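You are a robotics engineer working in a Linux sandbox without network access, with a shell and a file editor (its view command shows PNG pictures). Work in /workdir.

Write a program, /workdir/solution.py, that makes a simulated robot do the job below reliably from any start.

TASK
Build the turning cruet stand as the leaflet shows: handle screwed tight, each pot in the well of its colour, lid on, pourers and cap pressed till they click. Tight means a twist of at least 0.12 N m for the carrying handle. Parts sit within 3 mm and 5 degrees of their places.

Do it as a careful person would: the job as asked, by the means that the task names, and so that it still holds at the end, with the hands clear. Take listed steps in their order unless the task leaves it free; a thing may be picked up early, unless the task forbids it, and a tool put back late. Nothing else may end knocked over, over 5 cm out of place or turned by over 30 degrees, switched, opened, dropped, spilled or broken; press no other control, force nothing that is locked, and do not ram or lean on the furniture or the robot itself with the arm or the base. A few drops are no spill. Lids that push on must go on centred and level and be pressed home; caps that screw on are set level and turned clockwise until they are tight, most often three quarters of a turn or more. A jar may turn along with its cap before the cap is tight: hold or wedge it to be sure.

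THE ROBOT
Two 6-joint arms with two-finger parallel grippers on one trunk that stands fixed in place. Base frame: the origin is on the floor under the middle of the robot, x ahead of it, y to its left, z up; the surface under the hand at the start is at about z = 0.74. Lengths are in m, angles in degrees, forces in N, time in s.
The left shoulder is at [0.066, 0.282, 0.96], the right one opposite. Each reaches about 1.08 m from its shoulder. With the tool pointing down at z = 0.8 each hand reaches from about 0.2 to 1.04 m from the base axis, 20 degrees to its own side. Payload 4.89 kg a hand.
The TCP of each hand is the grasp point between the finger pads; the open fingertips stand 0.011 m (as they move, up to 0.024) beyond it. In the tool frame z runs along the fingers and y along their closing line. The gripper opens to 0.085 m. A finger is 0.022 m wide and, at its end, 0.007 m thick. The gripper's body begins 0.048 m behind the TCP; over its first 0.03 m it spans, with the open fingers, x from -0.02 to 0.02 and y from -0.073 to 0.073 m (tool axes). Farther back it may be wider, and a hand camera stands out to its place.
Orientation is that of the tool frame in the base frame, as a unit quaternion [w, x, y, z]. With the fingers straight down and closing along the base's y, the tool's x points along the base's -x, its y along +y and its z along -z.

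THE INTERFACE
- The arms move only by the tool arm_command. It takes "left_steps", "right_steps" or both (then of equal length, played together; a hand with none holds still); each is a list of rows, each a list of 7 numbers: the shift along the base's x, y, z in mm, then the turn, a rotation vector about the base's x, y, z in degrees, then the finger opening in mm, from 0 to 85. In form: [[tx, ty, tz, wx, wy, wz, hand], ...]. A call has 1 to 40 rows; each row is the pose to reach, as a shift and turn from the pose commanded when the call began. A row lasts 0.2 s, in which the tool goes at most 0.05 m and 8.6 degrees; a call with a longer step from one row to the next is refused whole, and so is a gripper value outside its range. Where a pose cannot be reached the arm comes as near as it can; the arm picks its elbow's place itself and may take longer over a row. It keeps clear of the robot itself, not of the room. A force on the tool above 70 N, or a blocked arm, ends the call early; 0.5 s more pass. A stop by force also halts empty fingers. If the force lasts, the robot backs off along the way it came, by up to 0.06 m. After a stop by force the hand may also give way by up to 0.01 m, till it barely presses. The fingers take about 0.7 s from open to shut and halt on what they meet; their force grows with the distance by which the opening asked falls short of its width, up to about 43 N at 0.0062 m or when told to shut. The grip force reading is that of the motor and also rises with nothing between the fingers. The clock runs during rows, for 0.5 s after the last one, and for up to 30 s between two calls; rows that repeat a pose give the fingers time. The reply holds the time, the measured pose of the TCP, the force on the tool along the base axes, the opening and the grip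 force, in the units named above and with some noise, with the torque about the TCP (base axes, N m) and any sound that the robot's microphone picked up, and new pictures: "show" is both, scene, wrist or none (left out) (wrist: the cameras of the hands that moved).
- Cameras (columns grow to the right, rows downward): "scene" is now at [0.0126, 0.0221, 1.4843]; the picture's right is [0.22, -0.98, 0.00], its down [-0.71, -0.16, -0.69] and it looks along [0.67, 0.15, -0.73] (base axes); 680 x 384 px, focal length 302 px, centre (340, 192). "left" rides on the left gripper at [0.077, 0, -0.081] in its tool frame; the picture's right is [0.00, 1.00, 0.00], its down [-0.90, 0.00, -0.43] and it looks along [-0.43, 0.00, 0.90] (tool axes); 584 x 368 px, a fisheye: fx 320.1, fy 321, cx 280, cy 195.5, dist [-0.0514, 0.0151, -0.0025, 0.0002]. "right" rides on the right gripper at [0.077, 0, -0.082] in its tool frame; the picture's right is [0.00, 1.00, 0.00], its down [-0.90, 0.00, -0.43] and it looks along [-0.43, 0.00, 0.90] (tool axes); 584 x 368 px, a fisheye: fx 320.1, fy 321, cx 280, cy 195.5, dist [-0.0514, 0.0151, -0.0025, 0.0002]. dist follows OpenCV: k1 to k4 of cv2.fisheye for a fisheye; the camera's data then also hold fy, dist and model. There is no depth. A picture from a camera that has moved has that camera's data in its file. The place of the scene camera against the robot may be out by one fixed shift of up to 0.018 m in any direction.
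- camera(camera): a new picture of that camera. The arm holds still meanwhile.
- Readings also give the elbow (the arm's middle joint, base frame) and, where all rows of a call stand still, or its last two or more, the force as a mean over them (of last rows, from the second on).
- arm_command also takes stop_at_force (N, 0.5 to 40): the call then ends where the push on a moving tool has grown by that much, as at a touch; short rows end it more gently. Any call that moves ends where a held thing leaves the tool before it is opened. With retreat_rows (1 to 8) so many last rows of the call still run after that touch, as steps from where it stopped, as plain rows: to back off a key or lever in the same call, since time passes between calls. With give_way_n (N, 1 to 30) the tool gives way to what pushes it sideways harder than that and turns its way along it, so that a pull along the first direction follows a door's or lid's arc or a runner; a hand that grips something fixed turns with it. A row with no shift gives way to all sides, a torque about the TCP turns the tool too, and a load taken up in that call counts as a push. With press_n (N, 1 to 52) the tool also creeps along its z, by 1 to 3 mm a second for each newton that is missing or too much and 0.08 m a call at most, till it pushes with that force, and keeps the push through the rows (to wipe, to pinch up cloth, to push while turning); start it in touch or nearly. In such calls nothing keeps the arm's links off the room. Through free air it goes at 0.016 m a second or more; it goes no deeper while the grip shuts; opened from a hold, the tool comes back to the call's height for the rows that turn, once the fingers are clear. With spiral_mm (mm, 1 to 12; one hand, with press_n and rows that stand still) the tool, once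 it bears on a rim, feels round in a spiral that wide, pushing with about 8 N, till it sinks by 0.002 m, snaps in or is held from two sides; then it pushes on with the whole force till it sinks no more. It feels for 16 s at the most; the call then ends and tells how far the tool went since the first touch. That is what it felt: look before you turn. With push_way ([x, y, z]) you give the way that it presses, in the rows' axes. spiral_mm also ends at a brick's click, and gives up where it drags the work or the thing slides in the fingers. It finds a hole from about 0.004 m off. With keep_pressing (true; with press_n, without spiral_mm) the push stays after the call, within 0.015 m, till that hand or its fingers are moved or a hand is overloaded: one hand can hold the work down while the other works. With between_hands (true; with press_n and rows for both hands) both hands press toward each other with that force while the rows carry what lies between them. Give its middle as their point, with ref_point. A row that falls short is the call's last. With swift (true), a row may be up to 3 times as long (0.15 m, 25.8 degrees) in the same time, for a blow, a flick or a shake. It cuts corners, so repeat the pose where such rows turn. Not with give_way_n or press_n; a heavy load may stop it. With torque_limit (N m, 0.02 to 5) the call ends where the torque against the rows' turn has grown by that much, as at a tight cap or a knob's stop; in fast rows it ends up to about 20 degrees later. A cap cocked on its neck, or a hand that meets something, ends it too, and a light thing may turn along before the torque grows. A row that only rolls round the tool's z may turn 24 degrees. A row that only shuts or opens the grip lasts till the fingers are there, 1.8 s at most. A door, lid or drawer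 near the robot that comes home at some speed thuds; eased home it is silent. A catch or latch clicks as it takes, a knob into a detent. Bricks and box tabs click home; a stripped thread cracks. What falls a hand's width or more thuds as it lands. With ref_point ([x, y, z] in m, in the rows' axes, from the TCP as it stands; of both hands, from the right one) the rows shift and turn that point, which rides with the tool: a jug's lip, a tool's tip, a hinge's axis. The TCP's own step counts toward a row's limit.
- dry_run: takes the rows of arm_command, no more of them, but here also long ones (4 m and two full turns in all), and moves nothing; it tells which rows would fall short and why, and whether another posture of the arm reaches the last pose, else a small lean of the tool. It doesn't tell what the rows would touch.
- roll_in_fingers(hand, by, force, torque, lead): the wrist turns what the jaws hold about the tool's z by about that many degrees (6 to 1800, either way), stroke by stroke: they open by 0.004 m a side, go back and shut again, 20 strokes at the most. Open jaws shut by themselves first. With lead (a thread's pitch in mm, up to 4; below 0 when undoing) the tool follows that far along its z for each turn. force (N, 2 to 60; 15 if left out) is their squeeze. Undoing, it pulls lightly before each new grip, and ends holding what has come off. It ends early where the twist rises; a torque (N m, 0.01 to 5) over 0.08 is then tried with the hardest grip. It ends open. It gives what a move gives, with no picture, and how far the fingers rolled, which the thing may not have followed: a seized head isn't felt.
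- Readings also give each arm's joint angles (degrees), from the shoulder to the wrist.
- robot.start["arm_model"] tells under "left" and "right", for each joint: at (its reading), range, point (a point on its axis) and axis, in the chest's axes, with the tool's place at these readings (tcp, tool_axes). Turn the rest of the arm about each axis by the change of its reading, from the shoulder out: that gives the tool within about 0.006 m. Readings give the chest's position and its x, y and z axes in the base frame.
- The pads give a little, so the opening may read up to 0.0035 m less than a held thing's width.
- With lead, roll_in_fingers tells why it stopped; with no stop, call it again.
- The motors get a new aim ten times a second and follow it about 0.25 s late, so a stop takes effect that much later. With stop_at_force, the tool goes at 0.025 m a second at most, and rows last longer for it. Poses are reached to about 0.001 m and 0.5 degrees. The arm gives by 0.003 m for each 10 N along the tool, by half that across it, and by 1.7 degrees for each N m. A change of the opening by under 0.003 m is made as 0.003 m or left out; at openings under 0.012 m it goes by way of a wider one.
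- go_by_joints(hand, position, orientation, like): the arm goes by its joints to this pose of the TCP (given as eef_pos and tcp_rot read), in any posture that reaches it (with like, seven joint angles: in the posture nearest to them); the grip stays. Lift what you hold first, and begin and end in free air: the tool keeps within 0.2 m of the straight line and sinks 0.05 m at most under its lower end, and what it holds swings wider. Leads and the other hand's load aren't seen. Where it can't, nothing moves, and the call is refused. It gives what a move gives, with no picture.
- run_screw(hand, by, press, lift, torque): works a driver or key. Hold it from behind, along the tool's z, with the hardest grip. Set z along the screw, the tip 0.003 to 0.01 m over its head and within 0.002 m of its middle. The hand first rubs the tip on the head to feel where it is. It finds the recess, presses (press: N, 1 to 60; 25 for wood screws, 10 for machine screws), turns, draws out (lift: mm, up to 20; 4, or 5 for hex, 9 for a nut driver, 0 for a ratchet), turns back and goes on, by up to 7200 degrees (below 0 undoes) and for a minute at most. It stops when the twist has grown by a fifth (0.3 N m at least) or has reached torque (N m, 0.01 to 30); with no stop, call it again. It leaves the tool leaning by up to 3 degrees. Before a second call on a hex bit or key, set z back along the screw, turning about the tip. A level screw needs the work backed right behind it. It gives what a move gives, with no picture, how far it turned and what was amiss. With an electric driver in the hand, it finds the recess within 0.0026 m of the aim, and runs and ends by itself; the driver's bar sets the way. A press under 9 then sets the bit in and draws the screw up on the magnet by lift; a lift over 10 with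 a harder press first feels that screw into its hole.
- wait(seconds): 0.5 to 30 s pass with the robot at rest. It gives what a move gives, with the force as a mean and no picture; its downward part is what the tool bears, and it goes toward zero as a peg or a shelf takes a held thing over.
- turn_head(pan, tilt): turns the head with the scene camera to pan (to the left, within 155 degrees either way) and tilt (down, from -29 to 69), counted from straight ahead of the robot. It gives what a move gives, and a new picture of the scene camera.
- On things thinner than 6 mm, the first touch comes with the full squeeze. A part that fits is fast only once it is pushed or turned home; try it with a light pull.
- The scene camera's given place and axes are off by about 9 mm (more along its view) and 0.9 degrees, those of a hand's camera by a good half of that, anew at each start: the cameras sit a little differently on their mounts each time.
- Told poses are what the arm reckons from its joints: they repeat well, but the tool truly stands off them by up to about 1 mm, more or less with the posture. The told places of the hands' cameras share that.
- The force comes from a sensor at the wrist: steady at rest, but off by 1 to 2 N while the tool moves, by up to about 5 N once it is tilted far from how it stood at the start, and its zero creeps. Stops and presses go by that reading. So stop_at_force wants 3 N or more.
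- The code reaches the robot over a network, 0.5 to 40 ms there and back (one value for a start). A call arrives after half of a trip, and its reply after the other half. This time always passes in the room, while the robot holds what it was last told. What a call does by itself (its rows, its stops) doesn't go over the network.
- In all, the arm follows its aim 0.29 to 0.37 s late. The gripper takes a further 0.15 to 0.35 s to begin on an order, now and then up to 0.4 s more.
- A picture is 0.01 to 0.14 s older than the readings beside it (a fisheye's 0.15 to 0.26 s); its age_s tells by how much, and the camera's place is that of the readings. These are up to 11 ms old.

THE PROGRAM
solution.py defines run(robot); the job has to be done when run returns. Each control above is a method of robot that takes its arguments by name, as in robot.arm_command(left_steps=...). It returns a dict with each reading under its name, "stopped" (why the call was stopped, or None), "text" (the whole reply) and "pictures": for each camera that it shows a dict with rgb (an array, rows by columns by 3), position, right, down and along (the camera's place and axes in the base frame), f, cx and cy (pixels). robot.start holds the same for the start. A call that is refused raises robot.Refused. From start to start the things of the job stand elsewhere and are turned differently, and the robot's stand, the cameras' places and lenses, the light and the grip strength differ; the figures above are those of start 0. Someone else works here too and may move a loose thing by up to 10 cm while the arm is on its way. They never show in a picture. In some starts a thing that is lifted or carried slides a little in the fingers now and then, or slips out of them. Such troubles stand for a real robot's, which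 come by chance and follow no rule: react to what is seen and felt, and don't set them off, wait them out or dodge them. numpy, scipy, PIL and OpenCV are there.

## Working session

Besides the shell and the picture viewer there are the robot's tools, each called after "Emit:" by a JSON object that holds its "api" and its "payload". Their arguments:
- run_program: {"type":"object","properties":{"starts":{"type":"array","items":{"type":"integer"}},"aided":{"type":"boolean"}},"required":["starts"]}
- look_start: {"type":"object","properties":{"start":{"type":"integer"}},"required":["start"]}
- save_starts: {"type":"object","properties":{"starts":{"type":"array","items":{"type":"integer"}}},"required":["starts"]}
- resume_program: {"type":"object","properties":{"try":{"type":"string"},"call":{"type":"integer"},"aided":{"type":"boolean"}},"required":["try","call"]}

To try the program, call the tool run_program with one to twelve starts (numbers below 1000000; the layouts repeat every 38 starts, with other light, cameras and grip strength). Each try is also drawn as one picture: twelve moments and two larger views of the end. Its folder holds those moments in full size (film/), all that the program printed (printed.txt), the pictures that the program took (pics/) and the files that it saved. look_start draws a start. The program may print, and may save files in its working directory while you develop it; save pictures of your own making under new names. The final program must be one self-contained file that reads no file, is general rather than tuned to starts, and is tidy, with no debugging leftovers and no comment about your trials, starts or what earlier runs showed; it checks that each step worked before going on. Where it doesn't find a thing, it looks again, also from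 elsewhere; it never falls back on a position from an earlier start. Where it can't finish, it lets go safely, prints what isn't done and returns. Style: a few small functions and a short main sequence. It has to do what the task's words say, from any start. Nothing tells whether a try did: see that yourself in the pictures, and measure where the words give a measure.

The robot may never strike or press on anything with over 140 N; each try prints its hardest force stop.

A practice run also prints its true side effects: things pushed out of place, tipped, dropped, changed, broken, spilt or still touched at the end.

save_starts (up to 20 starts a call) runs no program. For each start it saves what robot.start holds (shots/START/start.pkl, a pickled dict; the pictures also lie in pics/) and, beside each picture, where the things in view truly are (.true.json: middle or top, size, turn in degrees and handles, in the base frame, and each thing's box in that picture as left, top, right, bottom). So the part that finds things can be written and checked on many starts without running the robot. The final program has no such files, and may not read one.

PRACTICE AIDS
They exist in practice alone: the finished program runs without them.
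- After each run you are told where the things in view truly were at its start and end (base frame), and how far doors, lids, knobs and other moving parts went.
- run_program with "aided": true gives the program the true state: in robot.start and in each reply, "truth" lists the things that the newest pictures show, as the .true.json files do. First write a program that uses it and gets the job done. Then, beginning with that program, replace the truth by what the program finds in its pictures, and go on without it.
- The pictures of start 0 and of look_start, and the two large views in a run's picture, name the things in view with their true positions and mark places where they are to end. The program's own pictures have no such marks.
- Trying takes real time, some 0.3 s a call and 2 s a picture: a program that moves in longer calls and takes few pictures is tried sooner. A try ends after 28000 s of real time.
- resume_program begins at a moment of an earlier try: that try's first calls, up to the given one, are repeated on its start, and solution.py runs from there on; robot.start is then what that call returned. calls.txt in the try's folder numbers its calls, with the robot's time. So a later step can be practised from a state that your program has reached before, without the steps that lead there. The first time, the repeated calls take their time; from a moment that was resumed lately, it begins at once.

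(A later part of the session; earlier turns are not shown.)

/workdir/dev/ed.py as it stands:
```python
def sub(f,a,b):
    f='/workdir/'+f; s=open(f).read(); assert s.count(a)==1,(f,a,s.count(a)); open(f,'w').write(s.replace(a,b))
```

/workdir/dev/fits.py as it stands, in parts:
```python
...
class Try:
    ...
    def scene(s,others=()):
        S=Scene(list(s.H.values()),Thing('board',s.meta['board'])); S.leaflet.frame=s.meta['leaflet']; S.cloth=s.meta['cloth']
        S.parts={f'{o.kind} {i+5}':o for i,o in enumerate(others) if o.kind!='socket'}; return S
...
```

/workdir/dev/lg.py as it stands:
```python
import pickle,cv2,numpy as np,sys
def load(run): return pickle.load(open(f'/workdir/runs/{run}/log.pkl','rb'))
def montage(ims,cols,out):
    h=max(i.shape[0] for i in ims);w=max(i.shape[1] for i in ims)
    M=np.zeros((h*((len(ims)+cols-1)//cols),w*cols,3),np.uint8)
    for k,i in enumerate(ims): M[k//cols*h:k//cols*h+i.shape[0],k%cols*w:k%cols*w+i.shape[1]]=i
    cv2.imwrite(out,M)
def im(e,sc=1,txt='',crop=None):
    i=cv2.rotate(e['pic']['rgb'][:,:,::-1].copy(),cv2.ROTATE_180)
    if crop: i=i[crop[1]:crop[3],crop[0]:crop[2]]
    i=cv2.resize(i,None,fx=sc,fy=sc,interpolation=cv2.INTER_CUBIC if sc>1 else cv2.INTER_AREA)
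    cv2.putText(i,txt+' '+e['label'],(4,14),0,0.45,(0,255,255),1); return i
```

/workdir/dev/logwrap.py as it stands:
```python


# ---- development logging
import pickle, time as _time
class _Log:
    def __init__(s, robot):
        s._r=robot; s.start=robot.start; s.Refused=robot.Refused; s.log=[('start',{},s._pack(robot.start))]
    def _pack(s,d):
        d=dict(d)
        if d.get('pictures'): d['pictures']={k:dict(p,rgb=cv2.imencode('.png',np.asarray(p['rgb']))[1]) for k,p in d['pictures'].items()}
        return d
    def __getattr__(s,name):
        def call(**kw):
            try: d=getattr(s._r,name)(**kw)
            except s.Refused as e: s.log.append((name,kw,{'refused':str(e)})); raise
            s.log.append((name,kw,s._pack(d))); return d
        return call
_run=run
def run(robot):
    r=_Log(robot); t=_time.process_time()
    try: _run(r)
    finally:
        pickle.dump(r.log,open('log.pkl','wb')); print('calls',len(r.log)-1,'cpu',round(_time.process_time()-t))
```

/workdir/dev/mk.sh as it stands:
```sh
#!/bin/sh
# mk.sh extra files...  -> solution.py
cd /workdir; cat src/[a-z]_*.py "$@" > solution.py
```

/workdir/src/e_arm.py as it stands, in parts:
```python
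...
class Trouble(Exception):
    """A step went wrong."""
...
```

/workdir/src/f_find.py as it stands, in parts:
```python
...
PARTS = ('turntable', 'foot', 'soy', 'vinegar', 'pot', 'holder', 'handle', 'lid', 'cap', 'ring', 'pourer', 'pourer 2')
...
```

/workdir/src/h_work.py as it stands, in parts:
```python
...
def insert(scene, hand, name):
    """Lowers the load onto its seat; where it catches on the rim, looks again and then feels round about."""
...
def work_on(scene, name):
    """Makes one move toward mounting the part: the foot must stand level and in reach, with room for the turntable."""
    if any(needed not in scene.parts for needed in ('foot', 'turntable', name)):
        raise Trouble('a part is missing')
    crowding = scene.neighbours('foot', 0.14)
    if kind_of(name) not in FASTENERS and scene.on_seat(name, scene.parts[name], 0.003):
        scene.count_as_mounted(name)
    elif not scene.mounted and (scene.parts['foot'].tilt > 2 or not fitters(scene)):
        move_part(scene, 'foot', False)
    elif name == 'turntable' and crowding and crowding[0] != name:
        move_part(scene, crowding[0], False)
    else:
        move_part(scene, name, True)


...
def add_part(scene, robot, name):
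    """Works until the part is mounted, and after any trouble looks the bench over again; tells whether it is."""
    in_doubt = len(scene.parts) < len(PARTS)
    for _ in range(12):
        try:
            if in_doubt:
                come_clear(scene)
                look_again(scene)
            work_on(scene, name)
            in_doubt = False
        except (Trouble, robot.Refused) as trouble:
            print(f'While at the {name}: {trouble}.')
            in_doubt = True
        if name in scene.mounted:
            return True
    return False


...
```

Emit:
{"api": "run_program", "payload": {"starts": [122,126,156,157,159,161,163,165], "aided": true}}

```text
start 122: the program ran to its end; ended at 764 s after 300 calls; force stops 0; side effects: none; picture: runs/019_start122/film.png
truly, at the start (base frame, m): iron foot middle [0.65, 0.089, 0.793], turned -89.0 degrees; bearing ring middle [0.53, 0.084, 0.757], turned 5.0 degrees; bamboo turntable middle [0.646, 0.399, 0.772], turned -166.0 degrees; soy sauce cruet middle [0.742, -0.273, 0.791], turned 92.0 degrees; vinegar cruet middle [0.778, 0.01, 0.791], turned 165.0 degrees; chilli pot middle [0.81, -0.14, 0.768], turned -15.0 degrees; chilli pot lid middle [0.718, -0.167, 0.767], turned 38.0 degrees; toothpick holder middle [0.842, 0.163, 0.756], turned 95.0 degrees; carrying handle middle [0.45, 0.254, 0.761], turned 177.0 degrees; steel pourer middle [0.496, -0.079, 0.764], turned 27.0 degrees; steel pourer middle [0.631, -0.162, 0.764], turned -44.0 degrees; toothpick cap middle [0.466, 0.185, 0.761], turned 34.0 degrees; blue board middle [0.62, 0.089, 0.753], turned -89.0 degrees; yellow t-shirt middle [0.616, -0.411, 0.752], its own corners (two of the hem, then the upper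 outer ends) [[0.491, -0.34, 0.742], [0.504, -0.337, 0.752], [0.592, -0.422, 0.756], [0.597, -0.438, 0.745]], the middle of its top edge [0.519, -0.483, 0.749], 25% lying open
truly, at the end (base frame, m): iron foot middle [0.65, 0.089, 0.793], turned -89.0 degrees; bamboo turntable middle [0.65, 0.09, 0.802], turned 169.0 degrees; soy sauce cruet middle [0.697, 0.121, 0.828], turned -71.0 degrees; vinegar cruet middle [0.619, 0.136, 0.828], turned 123.0 degrees; chilli pot middle [0.603, 0.059, 0.81], turned 59.0 degrees; chilli pot lid middle [0.604, 0.059, 0.839], turned 77.0 degrees; toothpick holder middle [0.681, 0.043, 0.818], turned -179.0 degrees; carrying handle middle [0.65, 0.089, 0.864], turned 142.0 degrees; steel pourer middle [0.697, 0.121, 0.876], turned 50.0 degrees; steel pourer middle [0.619, 0.136, 0.876], turned 167.0 degrees; toothpick cap middle [0.681, 0.043, 0.849], turned 165.0 degrees; yellow t-shirt middle [0.616, -0.411, 0.752], its own corners (two of the hem, then the upper outer ends) [[0.491, -0.34, 0.742], [0.504, -0.337, 0.752], [0.592, -0.422, 0.756], [0.597, -0.438, 0.745]], the middle of its top edge [0.519, -0.483, 0.749], 25% lying open
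The cruet stand is built.
calls 300 cpu 104

start 126: the program ran to its end; ended at 965 s after 389 calls; force stops 0; side effects: none; picture: runs/019_start126/film.png
truly, at the start (base frame, m): iron foot middle [0.746, 0.09, 0.793], turned -30.0 degrees; bearing ring middle [0.535, 0.184, 0.757], turned 72.0 degrees; bamboo turntable middle [0.712, 0.331, 0.772], turned -25.0 degrees; soy sauce cruet middle [0.934, -0.075, 0.762], turned -89.0 degrees; vinegar cruet middle [0.932, -0.153, 0.762], turned 90.0 degrees; chilli pot middle [0.846, -0.304, 0.767], turned 11.0 degrees; chilli pot lid middle [0.665, -0.261, 0.767], turned -166.0 degrees; toothpick holder middle [0.574, -0.016, 0.781], turned 121.0 degrees; carrying handle middle [0.547, 0.3, 0.765], turned 30.0 degrees; steel pourer middle [0.789, -0.132, 0.764], turned -65.0 degrees; steel pourer middle [0.642, -0.087, 0.764], turned 61.0 degrees; toothpick cap middle [0.593, 0.062, 0.761], turned -70.0 degrees; blue board middle [0.695, 0.088, 0.753], turned -90.0 degrees; yellow t-shirt middle [0.666, -0.412, 0.752], its own corners (two of the hem, then the upper outer ends) [[0.541, -0.341, 0.742], [0.554, -0.338, 0.752], [0.642, -0.422, 0.756], [0.647, -0.438, 0.745]], the middle of its top edge [0.568, -0.483, 0.749], 25% lying open
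truly, at the end (base frame, m): iron foot middle [0.746, 0.09, 0.793], turned -30.0 degrees; bamboo turntable middle [0.746, 0.09, 0.802], turned -51.0 degrees; soy sauce cruet middle [0.691, 0.096, 0.828], turned -80.0 degrees; vinegar cruet middle [0.74, 0.034, 0.828], turned 107.0 degrees; chilli pot middle [0.801, 0.083, 0.81], turned 155.0 degrees; chilli pot lid middle [0.802, 0.083, 0.839], turned 55.0 degrees; toothpick holder middle [0.753, 0.146, 0.818], turned 61.0 degrees; carrying handle middle [0.746, 0.09, 0.864], turned -42.0 degrees; steel pourer middle [0.74, 0.034, 0.876], turned -39.0 degrees; steel pourer middle [0.691, 0.096, 0.876], turned 33.0 degrees; toothpick cap middle [0.753, 0.146, 0.849], turned -134.0 degrees; yellow t-shirt middle [0.666, -0.412, 0.752], its own corners (two of the hem, then the upper outer ends) [[0.541, -0.341, 0.742], [0.554, -0.338, 0.752], [0.642, -0.422, 0.756], [0.647, -0.438, 0.745]], the middle of its top edge [0.568, -0.483, 0.749], 25% lying open
While at the soy: a part has slipped.
The cruet stand is built.
calls 389 cpu 153

start 156: the program ran to its end; ended at 764 s after 300 calls; force stops 0; side effects: none; picture: runs/019_start156/film.png
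truly, at the start (base frame, m): iron foot middle [0.721, 0.165, 0.793], turned 7.0 degrees; bearing ring middle [0.518, 0.289, 0.755], turned 112.0 degrees; bamboo turntable middle [0.755, 0.443, 0.772], turned -90.0 degrees; soy sauce cruet middle [0.932, -0.036, 0.762], turned 93.0 degrees; vinegar cruet middle [0.74, -0.119, 0.791], turned 82.0 degrees; chilli pot middle [0.733, -0.003, 0.773], turned 51.0 degrees; chilli pot lid middle [0.54, 0.012, 0.767], turned 159.0 degrees; toothpick holder middle [0.838, 0.198, 0.781], turned -172.0 degrees; carrying handle middle [0.62, 0.428, 0.765], turned 45.0 degrees; steel pourer middle [0.626, -0.125, 0.765], turned -134.0 degrees; steel pourer middle [0.57, -0.04, 0.765], turned 59.0 degrees; toothpick cap middle [0.664, 0.029, 0.761], turned -170.0 degrees; blue board middle [0.695, 0.188, 0.753], turned -90.0 degrees; yellow t-shirt middle [0.666, -0.312, 0.752], its own corners (two of the hem, then the upper outer ends) [[0.541, -0.241, 0.742], [0.554, -0.238, 0.752], [0.642, -0.322, 0.756], [0.647, -0.338, 0.745]], the middle of its top edge [0.568, -0.383, 0.749], 25% lying open
truly, at the end (base frame, m): iron foot middle [0.721, 0.165, 0.793], turned 7.0 degrees; bamboo turntable middle [0.721, 0.165, 0.802], turned -114.0 degrees; soy sauce cruet middle [0.701, 0.216, 0.828], turned 91.0 degrees; vinegar cruet middle [0.67, 0.144, 0.828], turned 130.0 degrees; chilli pot middle [0.741, 0.113, 0.81], turned 173.0 degrees; chilli pot lid middle [0.741, 0.113, 0.839], turned -55.0 degrees; toothpick holder middle [0.773, 0.184, 0.818], turned 60.0 degrees; carrying handle middle [0.721, 0.165, 0.864], turned 160.0 degrees; steel pourer middle [0.701, 0.216, 0.876], turned -179.0 degrees; steel pourer middle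 [0.67, 0.144, 0.876], turned -21.0 degrees; toothpick cap middle [0.773, 0.184, 0.849], turned 30.0 degrees
The cruet stand is built.
calls 300 cpu 114

start 157: the program ran to its end; ended at 724 s after 277 calls; force stops 0; side effects: none; picture: runs/019_start157/film.png
truly, at the start (base frame, m): iron foot middle [0.717, 0.149, 0.793], turned -90.0 degrees; bearing ring middle [0.572, 0.172, 0.757], turned 25.0 degrees; bamboo turntable middle [0.727, 0.443, 0.772], turned 11.0 degrees; soy sauce cruet middle [0.823, 0.014, 0.791], turned -52.0 degrees; vinegar cruet middle [0.65, -0.162, 0.791], turned -132.0 degrees; chilli pot middle [0.747, -0.236, 0.768], turned 48.0 degrees; chilli pot lid middle [0.849, 0.176, 0.767], turned -55.0 degrees; toothpick holder middle [0.733, -0.005, 0.781], turned 157.0 degrees; carrying handle middle [0.585, 0.408, 0.765], turned -38.0 degrees; steel pourer middle [0.821, -0.102, 0.764], turned -31.0 degrees; steel pourer middle [0.729, -0.109, 0.765], turned -59.0 degrees; toothpick cap middle [0.588, 0.053, 0.761], turned 80.0 degrees; yellow t-shirt middle [0.666, -0.362, 0.752], its own corners (two of the hem, then the upper outer ends) [[0.541, -0.291, 0.742], [0.554, -0.288, 0.752], [0.642, -0.372, 0.756], [0.647, -0.388, 0.745]], the middle of its top edge [0.568, -0.433, 0.749], 25% lying open; blue board middle [0.687, 0.15, 0.753], turned -90.0 degrees; cruet stand leaflet middle [0.969, 0.438, 0.873], turned -90.0 degrees
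truly, at the end (base frame, m): iron foot middle [0.717, 0.149, 0.793], turned -90.0 degrees; bamboo turntable middle [0.718, 0.15, 0.802], turned -25.0 degrees; soy sauce cruet middle [0.666, 0.131, 0.828], turned -24.0 degrees; vinegar cruet middle [0.737, 0.098, 0.828], turned 11.0 degrees; chilli pot middle [0.771, 0.169, 0.81], turned 27.0 degrees; chilli pot lid middle [0.771, 0.168, 0.839], turned 147.0 degrees; toothpick holder middle [0.699, 0.203, 0.818], turned 106.0 degrees; carrying handle middle [0.717, 0.149, 0.864], turned -176.0 degrees; steel pourer middle [0.666, 0.131, 0.876], turned -120.0 degrees; steel pourer middle [0.737, 0.098, 0.876], turned 2.0 degrees; toothpick cap middle [0.699, 0.203, 0.849], turned 45.0 degrees; yellow t-shirt middle [0.666, -0.362, 0.752], its own corners (two of the hem, then the upper outer ends) [[0.541, -0.291, 0.742], [0.554, -0.288, 0.752], [0.642, -0.372, 0.756], [0.647, -0.388, 0.745]], the middle of its top edge [0.568, -0.433, 0.749], 25% lying open
The cruet stand is built.
calls 277 cpu 104

start 159: the program ran to its end; ended at 817 s after 320 calls; force stops 0; side effects: none; picture: runs/019_start159/film.png
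truly, at the start (base frame, m): iron foot middle [0.749, 0.125, 0.793], turned 89.0 degrees; bearing ring middle [0.621, 0.058, 0.757], turned 63.0 degrees; bamboo turntable middle [0.769, 0.408, 0.772], turned 169.0 degrees; soy sauce cruet middle [0.898, -0.331, 0.762], turned 9.0 degrees; vinegar cruet middle [0.738, 0.005, 0.791], turned 172.0 degrees; chilli pot middle [0.88, 0.01, 0.773], turned 138.0 degrees; chilli pot lid middle [0.612, -0.054, 0.767], turned -3.0 degrees; toothpick holder middle [0.76, -0.187, 0.781], turned -89.0 degrees; carrying handle middle [0.622, 0.293, 0.765], turned 57.0 degrees; steel pourer middle [0.706, -0.23, 0.764], turned 4.0 degrees; steel pourer middle [0.829, -0.138, 0.764], turned 6.0 degrees; toothpick cap middle [0.672, -0.17, 0.761], turned 156.0 degrees; yellow t-shirt middle [0.716, -0.412, 0.752], its own corners (two of the hem, then the upper outer ends) [[0.591, -0.341, 0.742], [0.604, -0.338, 0.752], [0.692, -0.422, 0.756], [0.697, -0.438, 0.745]], the middle of its top edge [0.618, -0.483, 0.749], 25% lying open; blue board middle [0.732, 0.106, 0.753], turned -88.0 degrees
truly, at the end (base frame, m): iron foot middle [0.75, 0.125, 0.793], turned 89.0 degrees; bamboo turntable middle [0.749, 0.125, 0.802], turned 137.0 degrees; soy sauce cruet middle [0.805, 0.126, 0.828], turned -51.0 degrees; vinegar cruet middle [0.748, 0.18, 0.828], turned 95.0 degrees; chilli pot middle [0.694, 0.124, 0.81], turned 149.0 degrees; chilli pot lid middle [0.694, 0.123, 0.839], turned 21.0 degrees; toothpick holder middle [0.751, 0.068, 0.818], turned 43.0 degrees; carrying handle middle [0.75, 0.125, 0.864], turned -134.0 degrees; steel pourer middle [0.805, 0.126, 0.876], turned 62.0 degrees; steel pourer middle [0.748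, 0.18, 0.876], turned 92.0 degrees; toothpick cap middle [0.751, 0.068, 0.849], turned -67.0 degrees
The cruet stand is built.
calls 320 cpu 113

start 161: the program ran to its end; ended at 1122 s after 438 calls; force stops 0; side effects: none; picture: runs/019_start161/film.png
truly, at the start (base frame, m): iron foot middle [0.74, 0.138, 0.793], turned 138.0 degrees; bearing ring middle [0.577, 0.127, 0.757], turned -128.0 degrees; bamboo turntable middle [0.691, 0.405, 0.772], turned 102.0 degrees; soy sauce cruet middle [0.604, -0.088, 0.791], turned -95.0 degrees; vinegar cruet middle [0.576, 0.03, 0.791], turned -65.0 degrees; chilli pot middle [0.695, -0.077, 0.773], turned -167.0 degrees; chilli pot lid middle [0.682, -0.222, 0.767], turned -4.0 degrees; toothpick holder middle [0.839, -0.325, 0.756], turned -4.0 degrees; carrying handle middle [0.566, 0.225, 0.765], turned 174.0 degrees; steel pourer middle [0.74, -0.226, 0.764], turned 180.0 degrees; steel pourer middle [0.627, -0.158, 0.765], turned 111.0 degrees; toothpick cap middle [0.874, -0.054, 0.757], turned -10.0 degrees; yellow t-shirt middle [0.666, -0.412, 0.752], its own corners (two of the hem, then the upper outer ends) [[0.541, -0.341, 0.742], [0.554, -0.338, 0.752], [0.642, -0.422, 0.756], [0.647, -0.438, 0.745]], the middle of its top edge [0.568, -0.483, 0.749], 25% lying open; blue board middle [0.695, 0.088, 0.753], turned -90.0 degrees
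truly, at the end (base frame, m): iron foot middle [0.74, 0.138, 0.793], turned 138.0 degrees; bamboo turntable middle [0.74, 0.139, 0.802], turned 69.0 degrees; soy sauce cruet middle [0.763, 0.087, 0.828], turned 38.0 degrees; vinegar cruet middle [0.79, 0.161, 0.828], turned 168.0 degrees; chilli pot middle [0.718, 0.189, 0.81], turned 160.0 degrees; chilli pot lid middle [0.718, 0.189, 0.839], turned -28.0 degrees; toothpick holder middle [0.689, 0.115, 0.818], turned -170.0 degrees; carrying handle middle [0.74, 0.138, 0.864], turned 149.0 degrees; steel pourer middle [0.763, 0.087, 0.876], turned -32.0 degrees; steel pourer middle [0.791, 0.161, 0.876], turned -79.0 degrees; toothpick cap middle [0.689, 0.115, 0.849], turned 66.0 degrees; yellow t-shirt middle [0.666, -0.412, 0.752], its own corners (two of the hem, then the upper outer ends) [[0.541, -0.341, 0.742], [0.554, -0.338, 0.752], [0.642, -0.422, 0.756], [0.647, -0.438, 0.745]], the middle of its top edge [0.568, -0.483, 0.749], 25% lying open
While at the pourer: a part has slipped.
While at the pourer: a part has slipped.
While at the pourer: a part has slipped.
While at the lid: a part has slipped.
The cruet stand is built.
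calls 438 cpu 165

start 163: the program ran to its end; ended at 2193 s after 678 calls; force stops 0; side effects: cr picks on the floor; picture: runs/019_start163/film.png
truly, at the start (base frame, m): iron foot middle [0.774, 0.104, 0.793], turned -90.0 degrees; bearing ring middle [0.623, 0.178, 0.757], turned -26.0 degrees; bamboo turntable middle [0.76, 0.356, 0.772], turned 104.0 degrees; soy sauce cruet middle [0.695, -0.229, 0.791], turned -170.0 degrees; vinegar cruet middle [0.9, -0.103, 0.791], turned -159.0 degrees; chilli pot middle [0.849, -0.279, 0.769], turned -120.0 degrees; chilli pot lid middle [0.75, -0.144, 0.767], turned -147.0 degrees; toothpick holder middle [0.618, -0.08, 0.781], turned 144.0 degrees; carrying handle middle [0.606, 0.249, 0.765], turned 37.0 degrees; steel pourer middle [0.63, 0.035, 0.764], turned 2.0 degrees; steel pourer middle [0.816, 0.002, 0.764], turned 60.0 degrees; toothpick cap middle [0.742, -0.017, 0.761], turned -170.0 degrees; blue board middle [0.744, 0.104, 0.753], turned -90.0 degrees; yellow t-shirt middle [0.716, -0.412, 0.752], its own corners (two of the hem, then the upper outer ends) [[0.591, -0.341, 0.742], [0.604, -0.338, 0.752], [0.692, -0.422, 0.756], [0.697, -0.438, 0.745]], the middle of its top edge [0.618, -0.483, 0.749], 25% lying open
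truly, at the end (base frame, m): iron foot middle [0.774, 0.104, 0.793], turned -90.0 degrees; bamboo turntable middle [0.774, 0.103, 0.802], turned 87.0 degrees; soy sauce cruet middle [0.695, -0.229, 0.791], turned -170.0 degrees; vinegar cruet middle [0.9, -0.103, 0.791], turned -159.0 degrees; chilli pot middle [0.849, -0.28, 0.769], turned -120.0 degrees; chilli pot lid middle [0.75, -0.144, 0.767], turned -147.0 degrees; carrying handle middle [0.774, 0.104, 0.864], turned 180.0 degrees; steel pourer middle [0.608, 0.061, 0.767], turned 130.0 degrees; steel pourer middle [0.603, 0.144, 0.77], turned 4.0 degrees; toothpick cap middle [0.604, -0.177, 0.761], turned 145.0 degrees
While at the holder: the holder is no longer where it was.
While at the holder: a part is missing.
While at the holder: a part is missing.
While at the holder: a part is missing.
While at the holder: a part is missing.
While at the holder: a part is missing.
While at the holder: a part is missing.
While at the holder: a part is missing.
While at the holder: a part is missing.
While at the holder: a part is missing.
While at the holder: a part is missing.
Not done: holder, pot, vinegar, soy, pourer, pourer 2, lid, cap
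calls 678 cpu 402

start 165: the program ran to its end; ended at 951 s after 370 calls; force stops 0; side effects: none; picture: runs/019_start165/film.png
truly, at the start (base frame, m): iron foot middle [0.783, 0.022, 0.793], turned 12.0 degrees; bearing ring middle [0.576, 0.08, 0.757], turned 131.0 degrees; bamboo turntable middle [0.736, 0.27, 0.772], turned 76.0 degrees; soy sauce cruet middle [0.66, -0.307, 0.791], turned -85.0 degrees; vinegar cruet middle [0.455, -0.113, 0.762], turned 88.0 degrees; chilli pot middle [0.836, -0.122, 0.773], turned -152.0 degrees; chilli pot lid middle [0.724, -0.346, 0.761], turned 2.0 degrees; toothpick holder middle [0.631, -0.245, 0.781], turned 74.0 degrees; carrying handle middle [0.577, 0.203, 0.765], turned 149.0 degrees; steel pourer middle [0.588, -0.065, 0.764], turned 33.0 degrees; steel pourer middle [0.674, -0.16, 0.765], turned 12.0 degrees; toothpick cap middle [0.726, -0.238, 0.761], turned 156.0 degrees; yellow t-shirt middle [0.666, -0.462, 0.752], its own corners (two of the hem, then the upper outer ends) [[0.541, -0.391, 0.742], [0.554, -0.388, 0.752], [0.642, -0.472, 0.756], [0.647, -0.488, 0.745]], the middle of its top edge [0.568, -0.533, 0.749], 25% lying open; blue board middle [0.695, 0.038, 0.753], turned -90.0 degrees
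truly, at the end (base frame, m): iron foot middle [0.783, 0.022, 0.793], turned 12.0 degrees; bamboo turntable middle [0.784, 0.023, 0.802], turned 65.0 degrees; soy sauce cruet middle [0.803, -0.03, 0.828], turned 69.0 degrees; vinegar cruet middle [0.836, 0.042, 0.828], turned 58.0 degrees; chilli pot middle [0.764, 0.074, 0.81], turned -171.0 degrees; chilli pot lid middle [0.764, 0.075, 0.839], turned 66.0 degrees; toothpick holder middle [0.732, 0.002, 0.818], turned 133.0 degrees; carrying handle middle [0.783, 0.022, 0.864], turned -151.0 degrees; steel pourer middle [0.803, -0.03, 0.876], turned -24.0 degrees; steel pourer middle [0.836, 0.042, 0.876], turned 122.0 degrees; toothpick cap middle [0.732, 0.002, 0.849], turned -153.0 degrees; yellow t-shirt middle [0.666, -0.462, 0.752], its own corners (two of the hem, then the upper outer ends) [[0.541, -0.391, 0.742], [0.554, -0.388, 0.752], [0.642, -0.472, 0.756], [0.647, -0.488, 0.745]], the middle of its top edge [0.568, -0.533, 0.749], 25% lying open
While at the handle: the handle lies askew in the fingers.
The cruet stand is built.
calls 370 cpu 130
```

```bash
cd /workdir; timeout 100 python dev/digest.py 019_start163 | cut -c1-200 | head -40; grep -n "" runs/019_start163/trace.txt | sed -n '1,60p' | cut -c1-220
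```

```text
== 019_start163
  [37 t116] grasp pourer 2 left slant 40 lean 50 open 41.0 w 25.0 tilt 0
    track pourer 2 40 0.41 [818.8, 11.1, 764.5] d 9.3  err[-1.2, 1.1, -0.5]/-0
    search pourer 2 40 0.28 ([828.5, 6.8, 764.5], 90, ' err[8.5, -3.2, -0.5]/0')
  [42 t129] grasp pourer 2 left slant 40 lean 50 open 41.0 w 25.0 tilt 0
    search pourer 2 45 0.32 ([831.1, 5.7, 764.5], 90, ' err[11.1, -4.3, -0.5]/0')
  [104 t266] grasp handle left slant 0 lean 0 open 46.0 w 30.0 tilt None
    feel 117 left 11.0 err [-0.5, -0.6, 0.0] F [-1.7, 0.8, -0.6]
    feel 120 left 13.9 err [0.4, 0.5, 0.0] F [0.5, 0.2, 0.2]
    feel 122 left 8.2 err [0.2, 0.1, 0.0] F [-0.5, 0.2, 0.9]
  [128 t422] grasp holder left slant 0 lean 0 open 48.0 w 32.0 tilt None
    track holder 131 0.00 [621.3, -76.9, 781.4] d 4.9  err[6.3, -80.9, 6.4]/-74
    search holder 131 0.59 ([626.7, 1.3, 768.0], 90, ' err[11.7, -2.7, -7.0]/16')
    call 132 {} None ['heard: thud'] [617.8, -80.3, 960.0] [-0.1, -0.2, -0.5]
  [133 t430] grasp holder left slant 40 lean 50 open 48.0 w 32.0 tilt 0
    track holder 136 0.00 [611.2, -13.1, 768.0] d 21.1  err[299.2, -63.1, 738.0]/90
  !! TROUBLE the holder is no longer where it was
   stock [] missing ['holder']
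   stock [] missing ['holder']
   stock [] missing ['holder']
  !! TROUBLE a part is missing
   stock [] missing ['holder']
   stock [] missing ['holder']
   stock [] missing ['holder']
  !! TROUBLE a part is missing
   stock [] missing ['holder']
   stock [] missing ['holder']
   stock [] missing ['holder']
  !! TROUBLE a part is missing
   stock [] missing ['holder']
   stock [] missing ['holder']
   stock [] missing ['holder']
  !! TROUBLE a part is missing
   stock [] missing ['holder']
   stock [] missing ['holder']
   stock [] missing ['holder']
  !! TROUBLE a part is missing
   stock [] missing ['holder']
   stock [] missing ['holder']
   stock [] missing ['holder']
1:stock turntable:[759.6, 355.9, 771.8]/0 err[-0.4, -0.1, -0.2]/0 foot:[773.7, 104.3, 792.5]/0 err[-0.3, 0.3, -0.5]/0 soy:[695.8, -229.3, 791.0]/0 err[0.8, -0.3, -0.0]/0 vinegar:[900.5, -102.4, 791.0]/0 err[0.5, 0.6, -0.
2:[22 t84] grasp ring left slant 0 lean 0 open 68.0 w 52.0 tilt None
3:  track ring 25 1.04 [623.9, 177.5, 757.0] d 0.6  err[0.9, -0.5, 0.0]/0
4:  feel 26 left 0 err [-0.4, 0.1, 0.1] F [0.1, -0.1, 0.0]
5:  shut gap 50.4 err [-0.4, 0.1, 0.3] F [-0.1, -0.2, 0.5]
6:  load 31 29 0.68 moved [-0.0, 0.1, 0.0] 0.0  err[0.6, 0.5, -0.0]/0
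7:  track foot 31 0.96 [773.8, 104.3, 792.5] d 0.1  err[-0.2, 0.3, -0.5]/0
8:  feel 32 left 7.5 err [-0.4, 0.1, 0.0] F [0.1, 0.0, 0.5]
9:  track ring 35 0.97 [773.3, 104.2, 777.0] d 0.3  err[0.3, 0.2, 0.0]/0
10:[37 t116] grasp pourer 2 left slant 40 lean 50 open 41.0 w 25.0 tilt 0
11:  track pourer 2 40 0.41 [818.8, 11.1, 764.5] d 9.3  err[-1.2, 1.1, -0.5]/-0
12:  search pourer 2 40 0.28 ([828.5, 6.8, 764.5], 90, ' err[8.5, -3.2, -0.5]/0')
13:[42 t129] grasp pourer 2 left slant 40 lean 50 open 41.0 w 25.0 tilt 0
14:  track pourer 2 45 0.43 [819.8, 10.8, 764.5] d 1.1  err[-0.2, 0.8, -0.5]/-0
15:  search pourer 2 45 0.32 ([831.1, 5.7, 764.5], 90, ' err[11.1, -4.3, -0.5]/0')
16:  feel 46 left 0 err [0.2, -0.4, -0.2] F [0.6, 0.5, -0.1]
17:  shut gap 24.7 err [0.2, -0.3, -0.2] F [0.6, 0.9, -0.1]
18:  load 51 16 0.48 moved [0.0, 0.1, 0.0] 0.8  err[-0.4, 0.9, 0.9]/-3
19:  feel 52 left 10.6 err [-0.1, -0.1, 0.0] F [-2.0, 0.5, 0.7]
20:  track pourer 2 55 0.71 [602.3, 144.3, 770.0] d 0.0  err[-0.7, 0.3, -0.0]/0
21:[58 t167] grasp cap right slant 0 lean 0 open 50.0 w 34.0 tilt 0
22:  track cap 61 1.00 [742.0, -17.2, 761.4] d 0.2  err[-0.0, -0.2, 0.4]/0
23:  feel 62 left 0 err [0.5, -0.1, -0.1] F [0.1, -0.2, 0.3]
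24:  shut gap 33.3 err [0.5, -0.1, -0.0] F [0.0, -0.3, 0.4]
25:  load 67 26 0.80 moved [0.0, 0.1, 0.0] 0.0  err[0.3, 0.0, -0.3]/0
26:  feel 68 left 10.2 err [-0.3, 0.1, 0.0] F [0.2, -1.0, 1.4]
27:  track cap 71 1.05 [604.3, -176.8, 761.4] d 0.0  err[0.3, 0.2, 0.4]/0
28:[74 t200] grasp turntable left slant 0 lean 0 open 48.0 w 32.0 tilt None
29:  track turntable 77 0.63 [760.5, 356.3, 771.8] d 1.0  err[0.5, 0.3, -0.2]/0
30:  feel 78 left 0 err [-0.3, -1.1, -0.0] F [0.0, 0.1, 0.0]
31:  shut gap 31.2 err [-0.4, -0.7, 0.1] F [0.2, -0.7, 0.0]
32:  load 83 105 0.47 moved [0.0, 0.2, -0.1] 0.0  err[0.5, 0.5, 0.5]/0
33:  feel 84 left 7.2 err [0.6, -1.0, 0.0] F [-0.2, -0.1, 0.6]
34:  track turntable 87 0.68 [774.2, 103.6, 801.8] d 0.3  err[0.2, 0.6, -0.2]/0
35:[89 t230] grasp handle left slant 35 lean 50 open 46.0 w 30.0 tilt 0
36:  track handle 92 0.87 [604.2, 253.1, 764.3] d 4.3  err[1.2, 0.1, -0.7]/1
37:  feel 93 left 0 err [0.0, -0.8, -0.2] F [-0.6, 0.1, -0.2]
38:  shut gap 29.9 err [0.0, -0.9, -0.2] F [-0.2, -0.1, 0.1]
39:  load 98 23 0.63 moved [1.1, -0.1, -0.4] 1.4  err[-0.5, -0.2, -0.9]/0
40:  feel 99 left 9.5 err [-0.0, -0.8, 0.0] F [0.9, 0.7, 0.0]
41:  track handle 102 0.76 [761.2, 283.4, 794.0] d 0.0  err[-1.8, 0.4, -0.0]/0
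42:[104 t266] grasp handle left slant 0 lean 0 open 46.0 w 30.0 tilt None
43:  track handle 107 0.83 [762.3, 283.3, 794.0] d 1.1  err[-0.7, 0.3, -0.0]/0
44:  feel 108 left 0 err [0.1, -0.9, -0.2] F [0.2, 0.2, -0.1]
45:  shut gap 29.9 err [0.1, -1.0, 0.0] F [0.2, 0.0, 0.3]
46:  load 113 19 0.62 moved [0.3, 0.2, 1.9] 0.6  err[-0.9, 0.5, 0.2]/1
47:  track turntable 113 0.68 [774.5, 103.5, 801.8] d 0.3  err[0.5, 0.5, -0.2]/0
48:  feel 114 left 12.1 err [-0.1, -0.6, 0.0] F [0.3, 0.3, -0.9]
49:  load 116 18 0.56 moved [0.0, 0.1, 0.0] 0.0  err[-0.2, 0.6, 0.3]/-1
50:  track turntable 116 0.69 [774.4, 103.4, 801.8] d 0.2  err[0.4, 0.4, -0.2]/0
51:  feel 117 left 11.0 err [-0.5, -0.6, 0.0] F [-1.7, 0.8, -0.6]
52:  feel 120 left 13.9 err [0.4, 0.5, 0.0] F [0.5, 0.2, 0.2]
53:  feel 122 left 8.2 err [0.2, 0.1, 0.0] F [-0.5, 0.2, 0.9]
54:  screwed True 4.9 [774.1, 103.9, 911.4] ['time_s: 418.7', 'fingers rolled: 690.0', 'strokes: 7', 'stopped: the twist at the wrist rose to the torque asked for']
55:[128 t422] grasp holder left slant 0 lean 0 open 48.0 w 32.0 tilt None
56:  track holder 131 0.00 [621.3, -76.9, 781.4] d 4.9  err[6.3, -80.9, 6.4]/-74
57:  search holder 131 0.59 ([626.7, 1.3, 768.0], 90, ' err[11.7, -2.7, -7.0]/16')
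58:  call 132 {} None ['heard: thud'] [617.8, -80.3, 960.0] [-0.1, -0.2, -0.5]
59:[133 t430] grasp holder left slant 40 lean 50 open 48.0 w 32.0 tilt 0
60:  track holder 136 0.00 [611.2, -13.1, 768.0] d 21.1  err[299.2, -63.1, 738.0]/90
```

View /workdir/runs/019_start163/film.png

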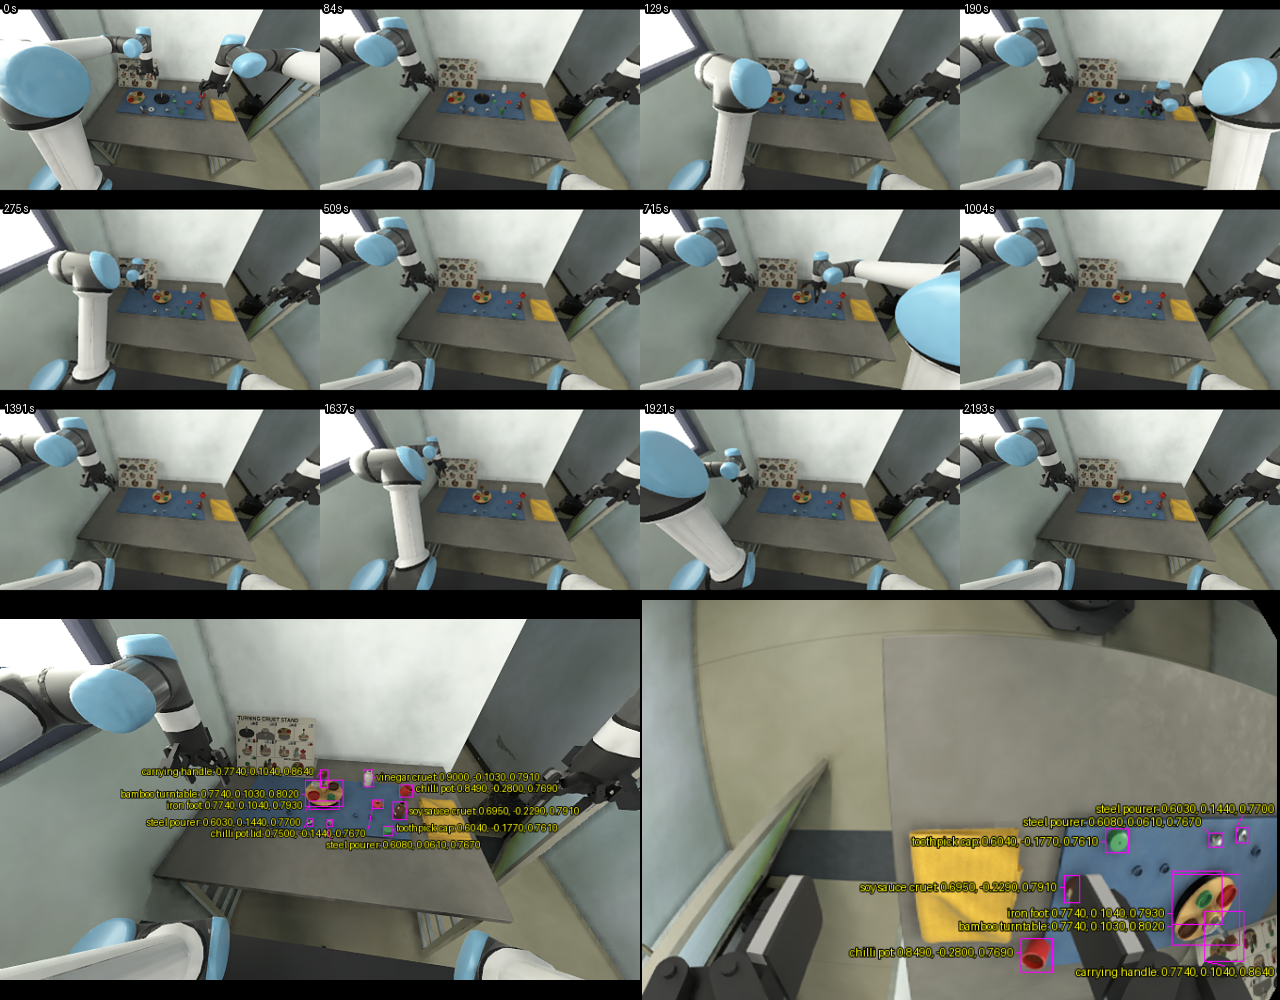

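```bash
cd /workdir/dev; cat > /tmp/t.py <<'E'
import sys; sys.path.insert(0,'/workdir/dev')
from lg import *
import cv2,numpy as np
L=load('019_start163')
for k in range(126,138):
    n,kw,d=L[k]
    t=[(x['name'],x['centre'],x['tilt']) for x in d.get('truth') or [] if 'holder' in x['name'] or 'pourer' in x['name']]
    print(k,n,d.get('time_s'),d.get('left_eef_pos'),d.get('left_force'),[l for l in d.get('text','').split('\n') if 'heard' in l],t if n=='camera' else '')
im=[cv2.rotate(cv2.imdecode(L[k][2]['pictures']['left']['rgb'],1)[:,:,::-1],cv2.ROTATE_180) for k in (131,136)]
cv2.imwrite('/tmp/m.png',np.hstack(im))
E
timeout 100 python /tmp/t.py
```

```text
126 arm_command 421.5 [0.7744, 0.1033, 0.9615] [0.1, 0.1, -0.3] [] 
127 camera None None None [] [('toothpick holder', [0.618, -0.08, 0.781], 0), ('steel pourer', [0.632, 0.035, 0.764], 90), ('steel pourer', [0.603, 0.144, 0.77], 0)]
128 dry_run None None None [] 
129 arm_command 423.9 [0.7744, 0.1033, 0.9615] [0.0, 0.1, -0.4] [] 
130 arm_command 427.7 [0.6181, -0.0807, 0.856] [-0.4, -0.2, 0.2] [] 
131 camera None None None [] [('toothpick holder', [0.615, 0.004, 0.775], 74), ('steel pourer', [0.632, 0.037, 0.765], 83), ('steel pourer', [0.603, 0.144, 0.77], 0)]
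132 arm_command 430.1 [0.6178, -0.0803, 0.96] [-0.1, -0.2, -0.5] ['heard: thud'] 
133 dry_run None None None [] 
134 arm_command 432.7 [0.6178, -0.0803, 0.9599] [-0.2, 0.0, -0.6] [] 
135 arm_command 439.5 [0.6436, 0.0458, 0.8205] [-0.1, 0.4, -0.6] [] 
136 camera None None None [] [('toothpick holder', [0.312, 0.05, 0.03], 0), ('steel pourer', [0.608, 0.061, 0.767], 54), ('steel pourer', [0.603, 0.144, 0.77], 0)]
137 arm_command 441.7 [0.6557, 0.076, 0.8589] [-0.2, 0.0, -1.8] [] 
```

View /tmp/m.png

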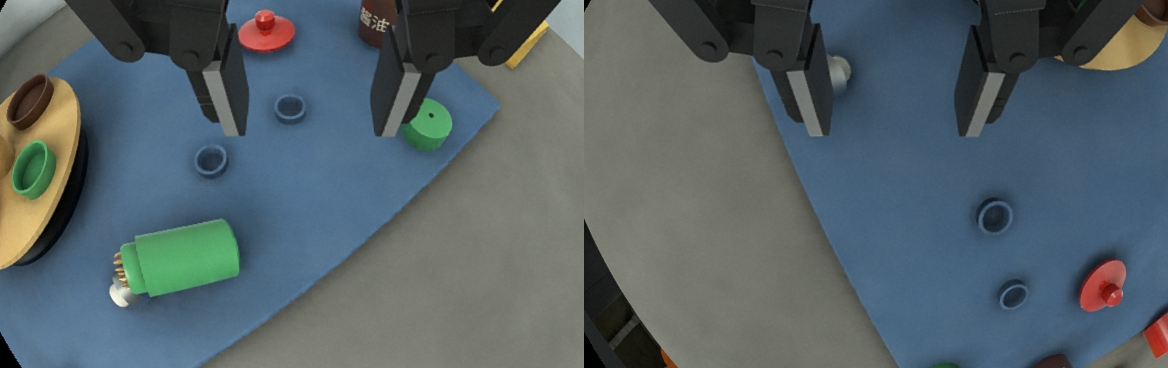

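```bash
cd /workdir; timeout 100 python dev/digest.py 019_start{122,126,156,157,159,161,165} | cut -c1-170
```

```text
== 019_start122
  [192 t536] grasp pourer right slant 50 lean 40 open 41.0 w 25.0 tilt 0
    track pourer 195 0.54 [637.3, -168.1, 764.5] d 9.0  err[0.3, -0.1, -0.5]/-0
== 019_start126
  [53 t147] grasp handle left slant 24 lean 60 open 46.0 w 30.0 tilt 0
    load 62 4 0.37 moved [0.0, 0.4, -0.0] 0.6  err[-1.0, 0.2, -2.5]/0
  [148 t459] grasp vinegar left slant 40 lean 50 open 60.0 w 44.0 tilt 0
    load 157 28 0.56 moved [-2.6, 0.2, 1.6] 3.2  err[2.7, 0.2, 0.3]/3
  [180 t525] grasp soy right slant 30 lean 120 open 60.0 w 44.0 tilt 90
    track soy 183 0.27 [931.0, -75.6, 762.0] d 2.2  err[-3.0, -0.6, -0.0]/-0
  !! TROUBLE a part has slipped
  [210 t598] grasp soy right slant 30 lean 120 open 60.0 w 44.0 tilt 90
    load 219 25 0.46 moved [-2.0, 0.1, 2.8] 0.7  err[0.5, 0.1, -1.2]/1
== 019_start156
  [98 t345] grasp holder left slant 0 lean 0 open 48.0 w 32.0 tilt None
    track holder 101 0.00 [539.9, 196.3, 781.4] d 18.5  err[-33.1, 77.3, 0.4]/0
    search holder 101 0.74 ([565.9, 152.2, 781.4], 0, ' err[-7.1, 33.2, 0.4]/0')
  [103 t352] grasp holder left slant 0 lean 0 open 48.0 w 32.0 tilt None
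    track holder 106 0.00 [574.6, 152.3, 781.4] d 8.7  err[1.6, 33.3, 0.4]/0
  [283 t721] grasp cap left slant 0 lean 0 open 50.0 w 34.0 tilt None
    load 292 23 0.76 moved [0.6, 0.2, -2.5] 0.1  err[-0.1, -0.6, 0.2]/0
== 019_start157
  [37 t116] grasp lid left slant 0 lean 0 open 32.0 w 16.0 tilt 0
    load 46 25 0.53 moved [0.3, 0.1, 4.1] 1.8  err[-0.5, 0.3, -1.1]/2
== 019_start159
  [210 t588] grasp pourer right slant 40 lean 50 open 41.0 w 25.0 tilt 0
    track pourer 213 0.59 [836.4, -143.1, 764.5] d 9.6  err[0.4, -0.1, -0.5]/0
== 019_start161
  [52 t140] grasp handle left slant 24 lean 60 open 46.0 w 30.0 tilt 0
    track handle 65 0.74 [671.6, 307.6, 794.0] d 0.4  err[-3.4, 0.6, -0.0]/0
  [115 t378] grasp pot left slant 0 lean 0 open 64.0 w 48.0 tilt None
    track pot 118 0.26 [695.1, -76.0, 773.0] d 1.1  err[0.1, 1.0, -0.0]/0
  [161 t479] grasp pourer right slant 42 lean 50 open 41.0 w 25.0 tilt 0
    search pourer 164 0.37 ([636.4, -154.4, 764.5], 90, ' err[9.4, 3.6, -0.5]/0')
  [177 t515] grasp pourer left slant 0 lean 0 open 41.0 w 25.0 tilt None
  !! TROUBLE a part has slipped
  [206 t606] grasp pourer left slant 1 lean 120 open 41.0 w 25.0 tilt 90
  !! TROUBLE a part has slipped
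    load 222 -4 0.06 moved [0.0, 0.0, 0.0] 0.0  err[-8.7, 0.5, 12.3]/-29
    track pourer 226 0.48 [662.8, 327.5, 764.5] d 0.9  err[-0.2, -0.5, 1.5]/-29
  [261 t728] grasp pourer left slant 40 lean 50 open 41.0 w 25.0 tilt 0
    search pourer 274 0.44 ([695.6, 89.6, 770.0], 180, ' err[79.6, -278.4, -0.0]/180')
  [276 t754] grasp pourer left slant 0 lean 0 open 41.0 w 25.0 tilt None
  !! TROUBLE a part has slipped
  [359 t942] grasp lid left slant 0 lean 0 open 32.0 w 16.0 tilt None
  !! TROUBLE a part has slipped
== 019_start165
  [69 t188] grasp handle left slant 0 lean 0 open 46.0 w 30.0 tilt None
    load 78 9 0.45 moved [4.2, -0.2, 0.2] 7.0  err[-3.8, 1.1, -0.3]/7
  !! TROUBLE the handle lies askew in the fingers
    load 82 4 0.34 moved [-0.0, 0.1, -0.0] 0.0  err[-4.2, 2.2, 0.1]/-7
  [200 t586] grasp soy right slant 0 lean 0 open 60.0 w 44.0 tilt 0
    load 209 8 0.23 moved [-0.1, -0.0, -0.0] 0.0  err[-0.4, -0.0, -0.6]/0
```

```bash
cd /workdir/dev; python - <<'E'
from ed import sub
sub('src/h_work.py',"""    in_doubt = len(scene.parts) < len(PARTS)
    for _ in range(12):
""","""    in_doubt, patience = len(scene.parts) < len(PARTS), 12
    while patience > 0 and name not in scene.mounted:
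""")
sub('src/h_work.py',"""        if name in scene.mounted:
            return True
    return False
""","""        patience -= 1 if name in scene.parts else 4
    return name in scene.mounted
""")
sub('src/h_work.py',"""    if any(needed not in scene.parts for needed in ('foot', 'turntable', name)):
        raise Trouble('a part is missing')
""","""    if missing := {'foot', 'turntable', name} - set(scene.parts):
        raise Trouble(f'the {min(missing)} is not to be seen')
""")
E
cd /workdir; sh dev/mk.sh dev/trace.py dev/logwrap.py
```

```text
(no output)
```

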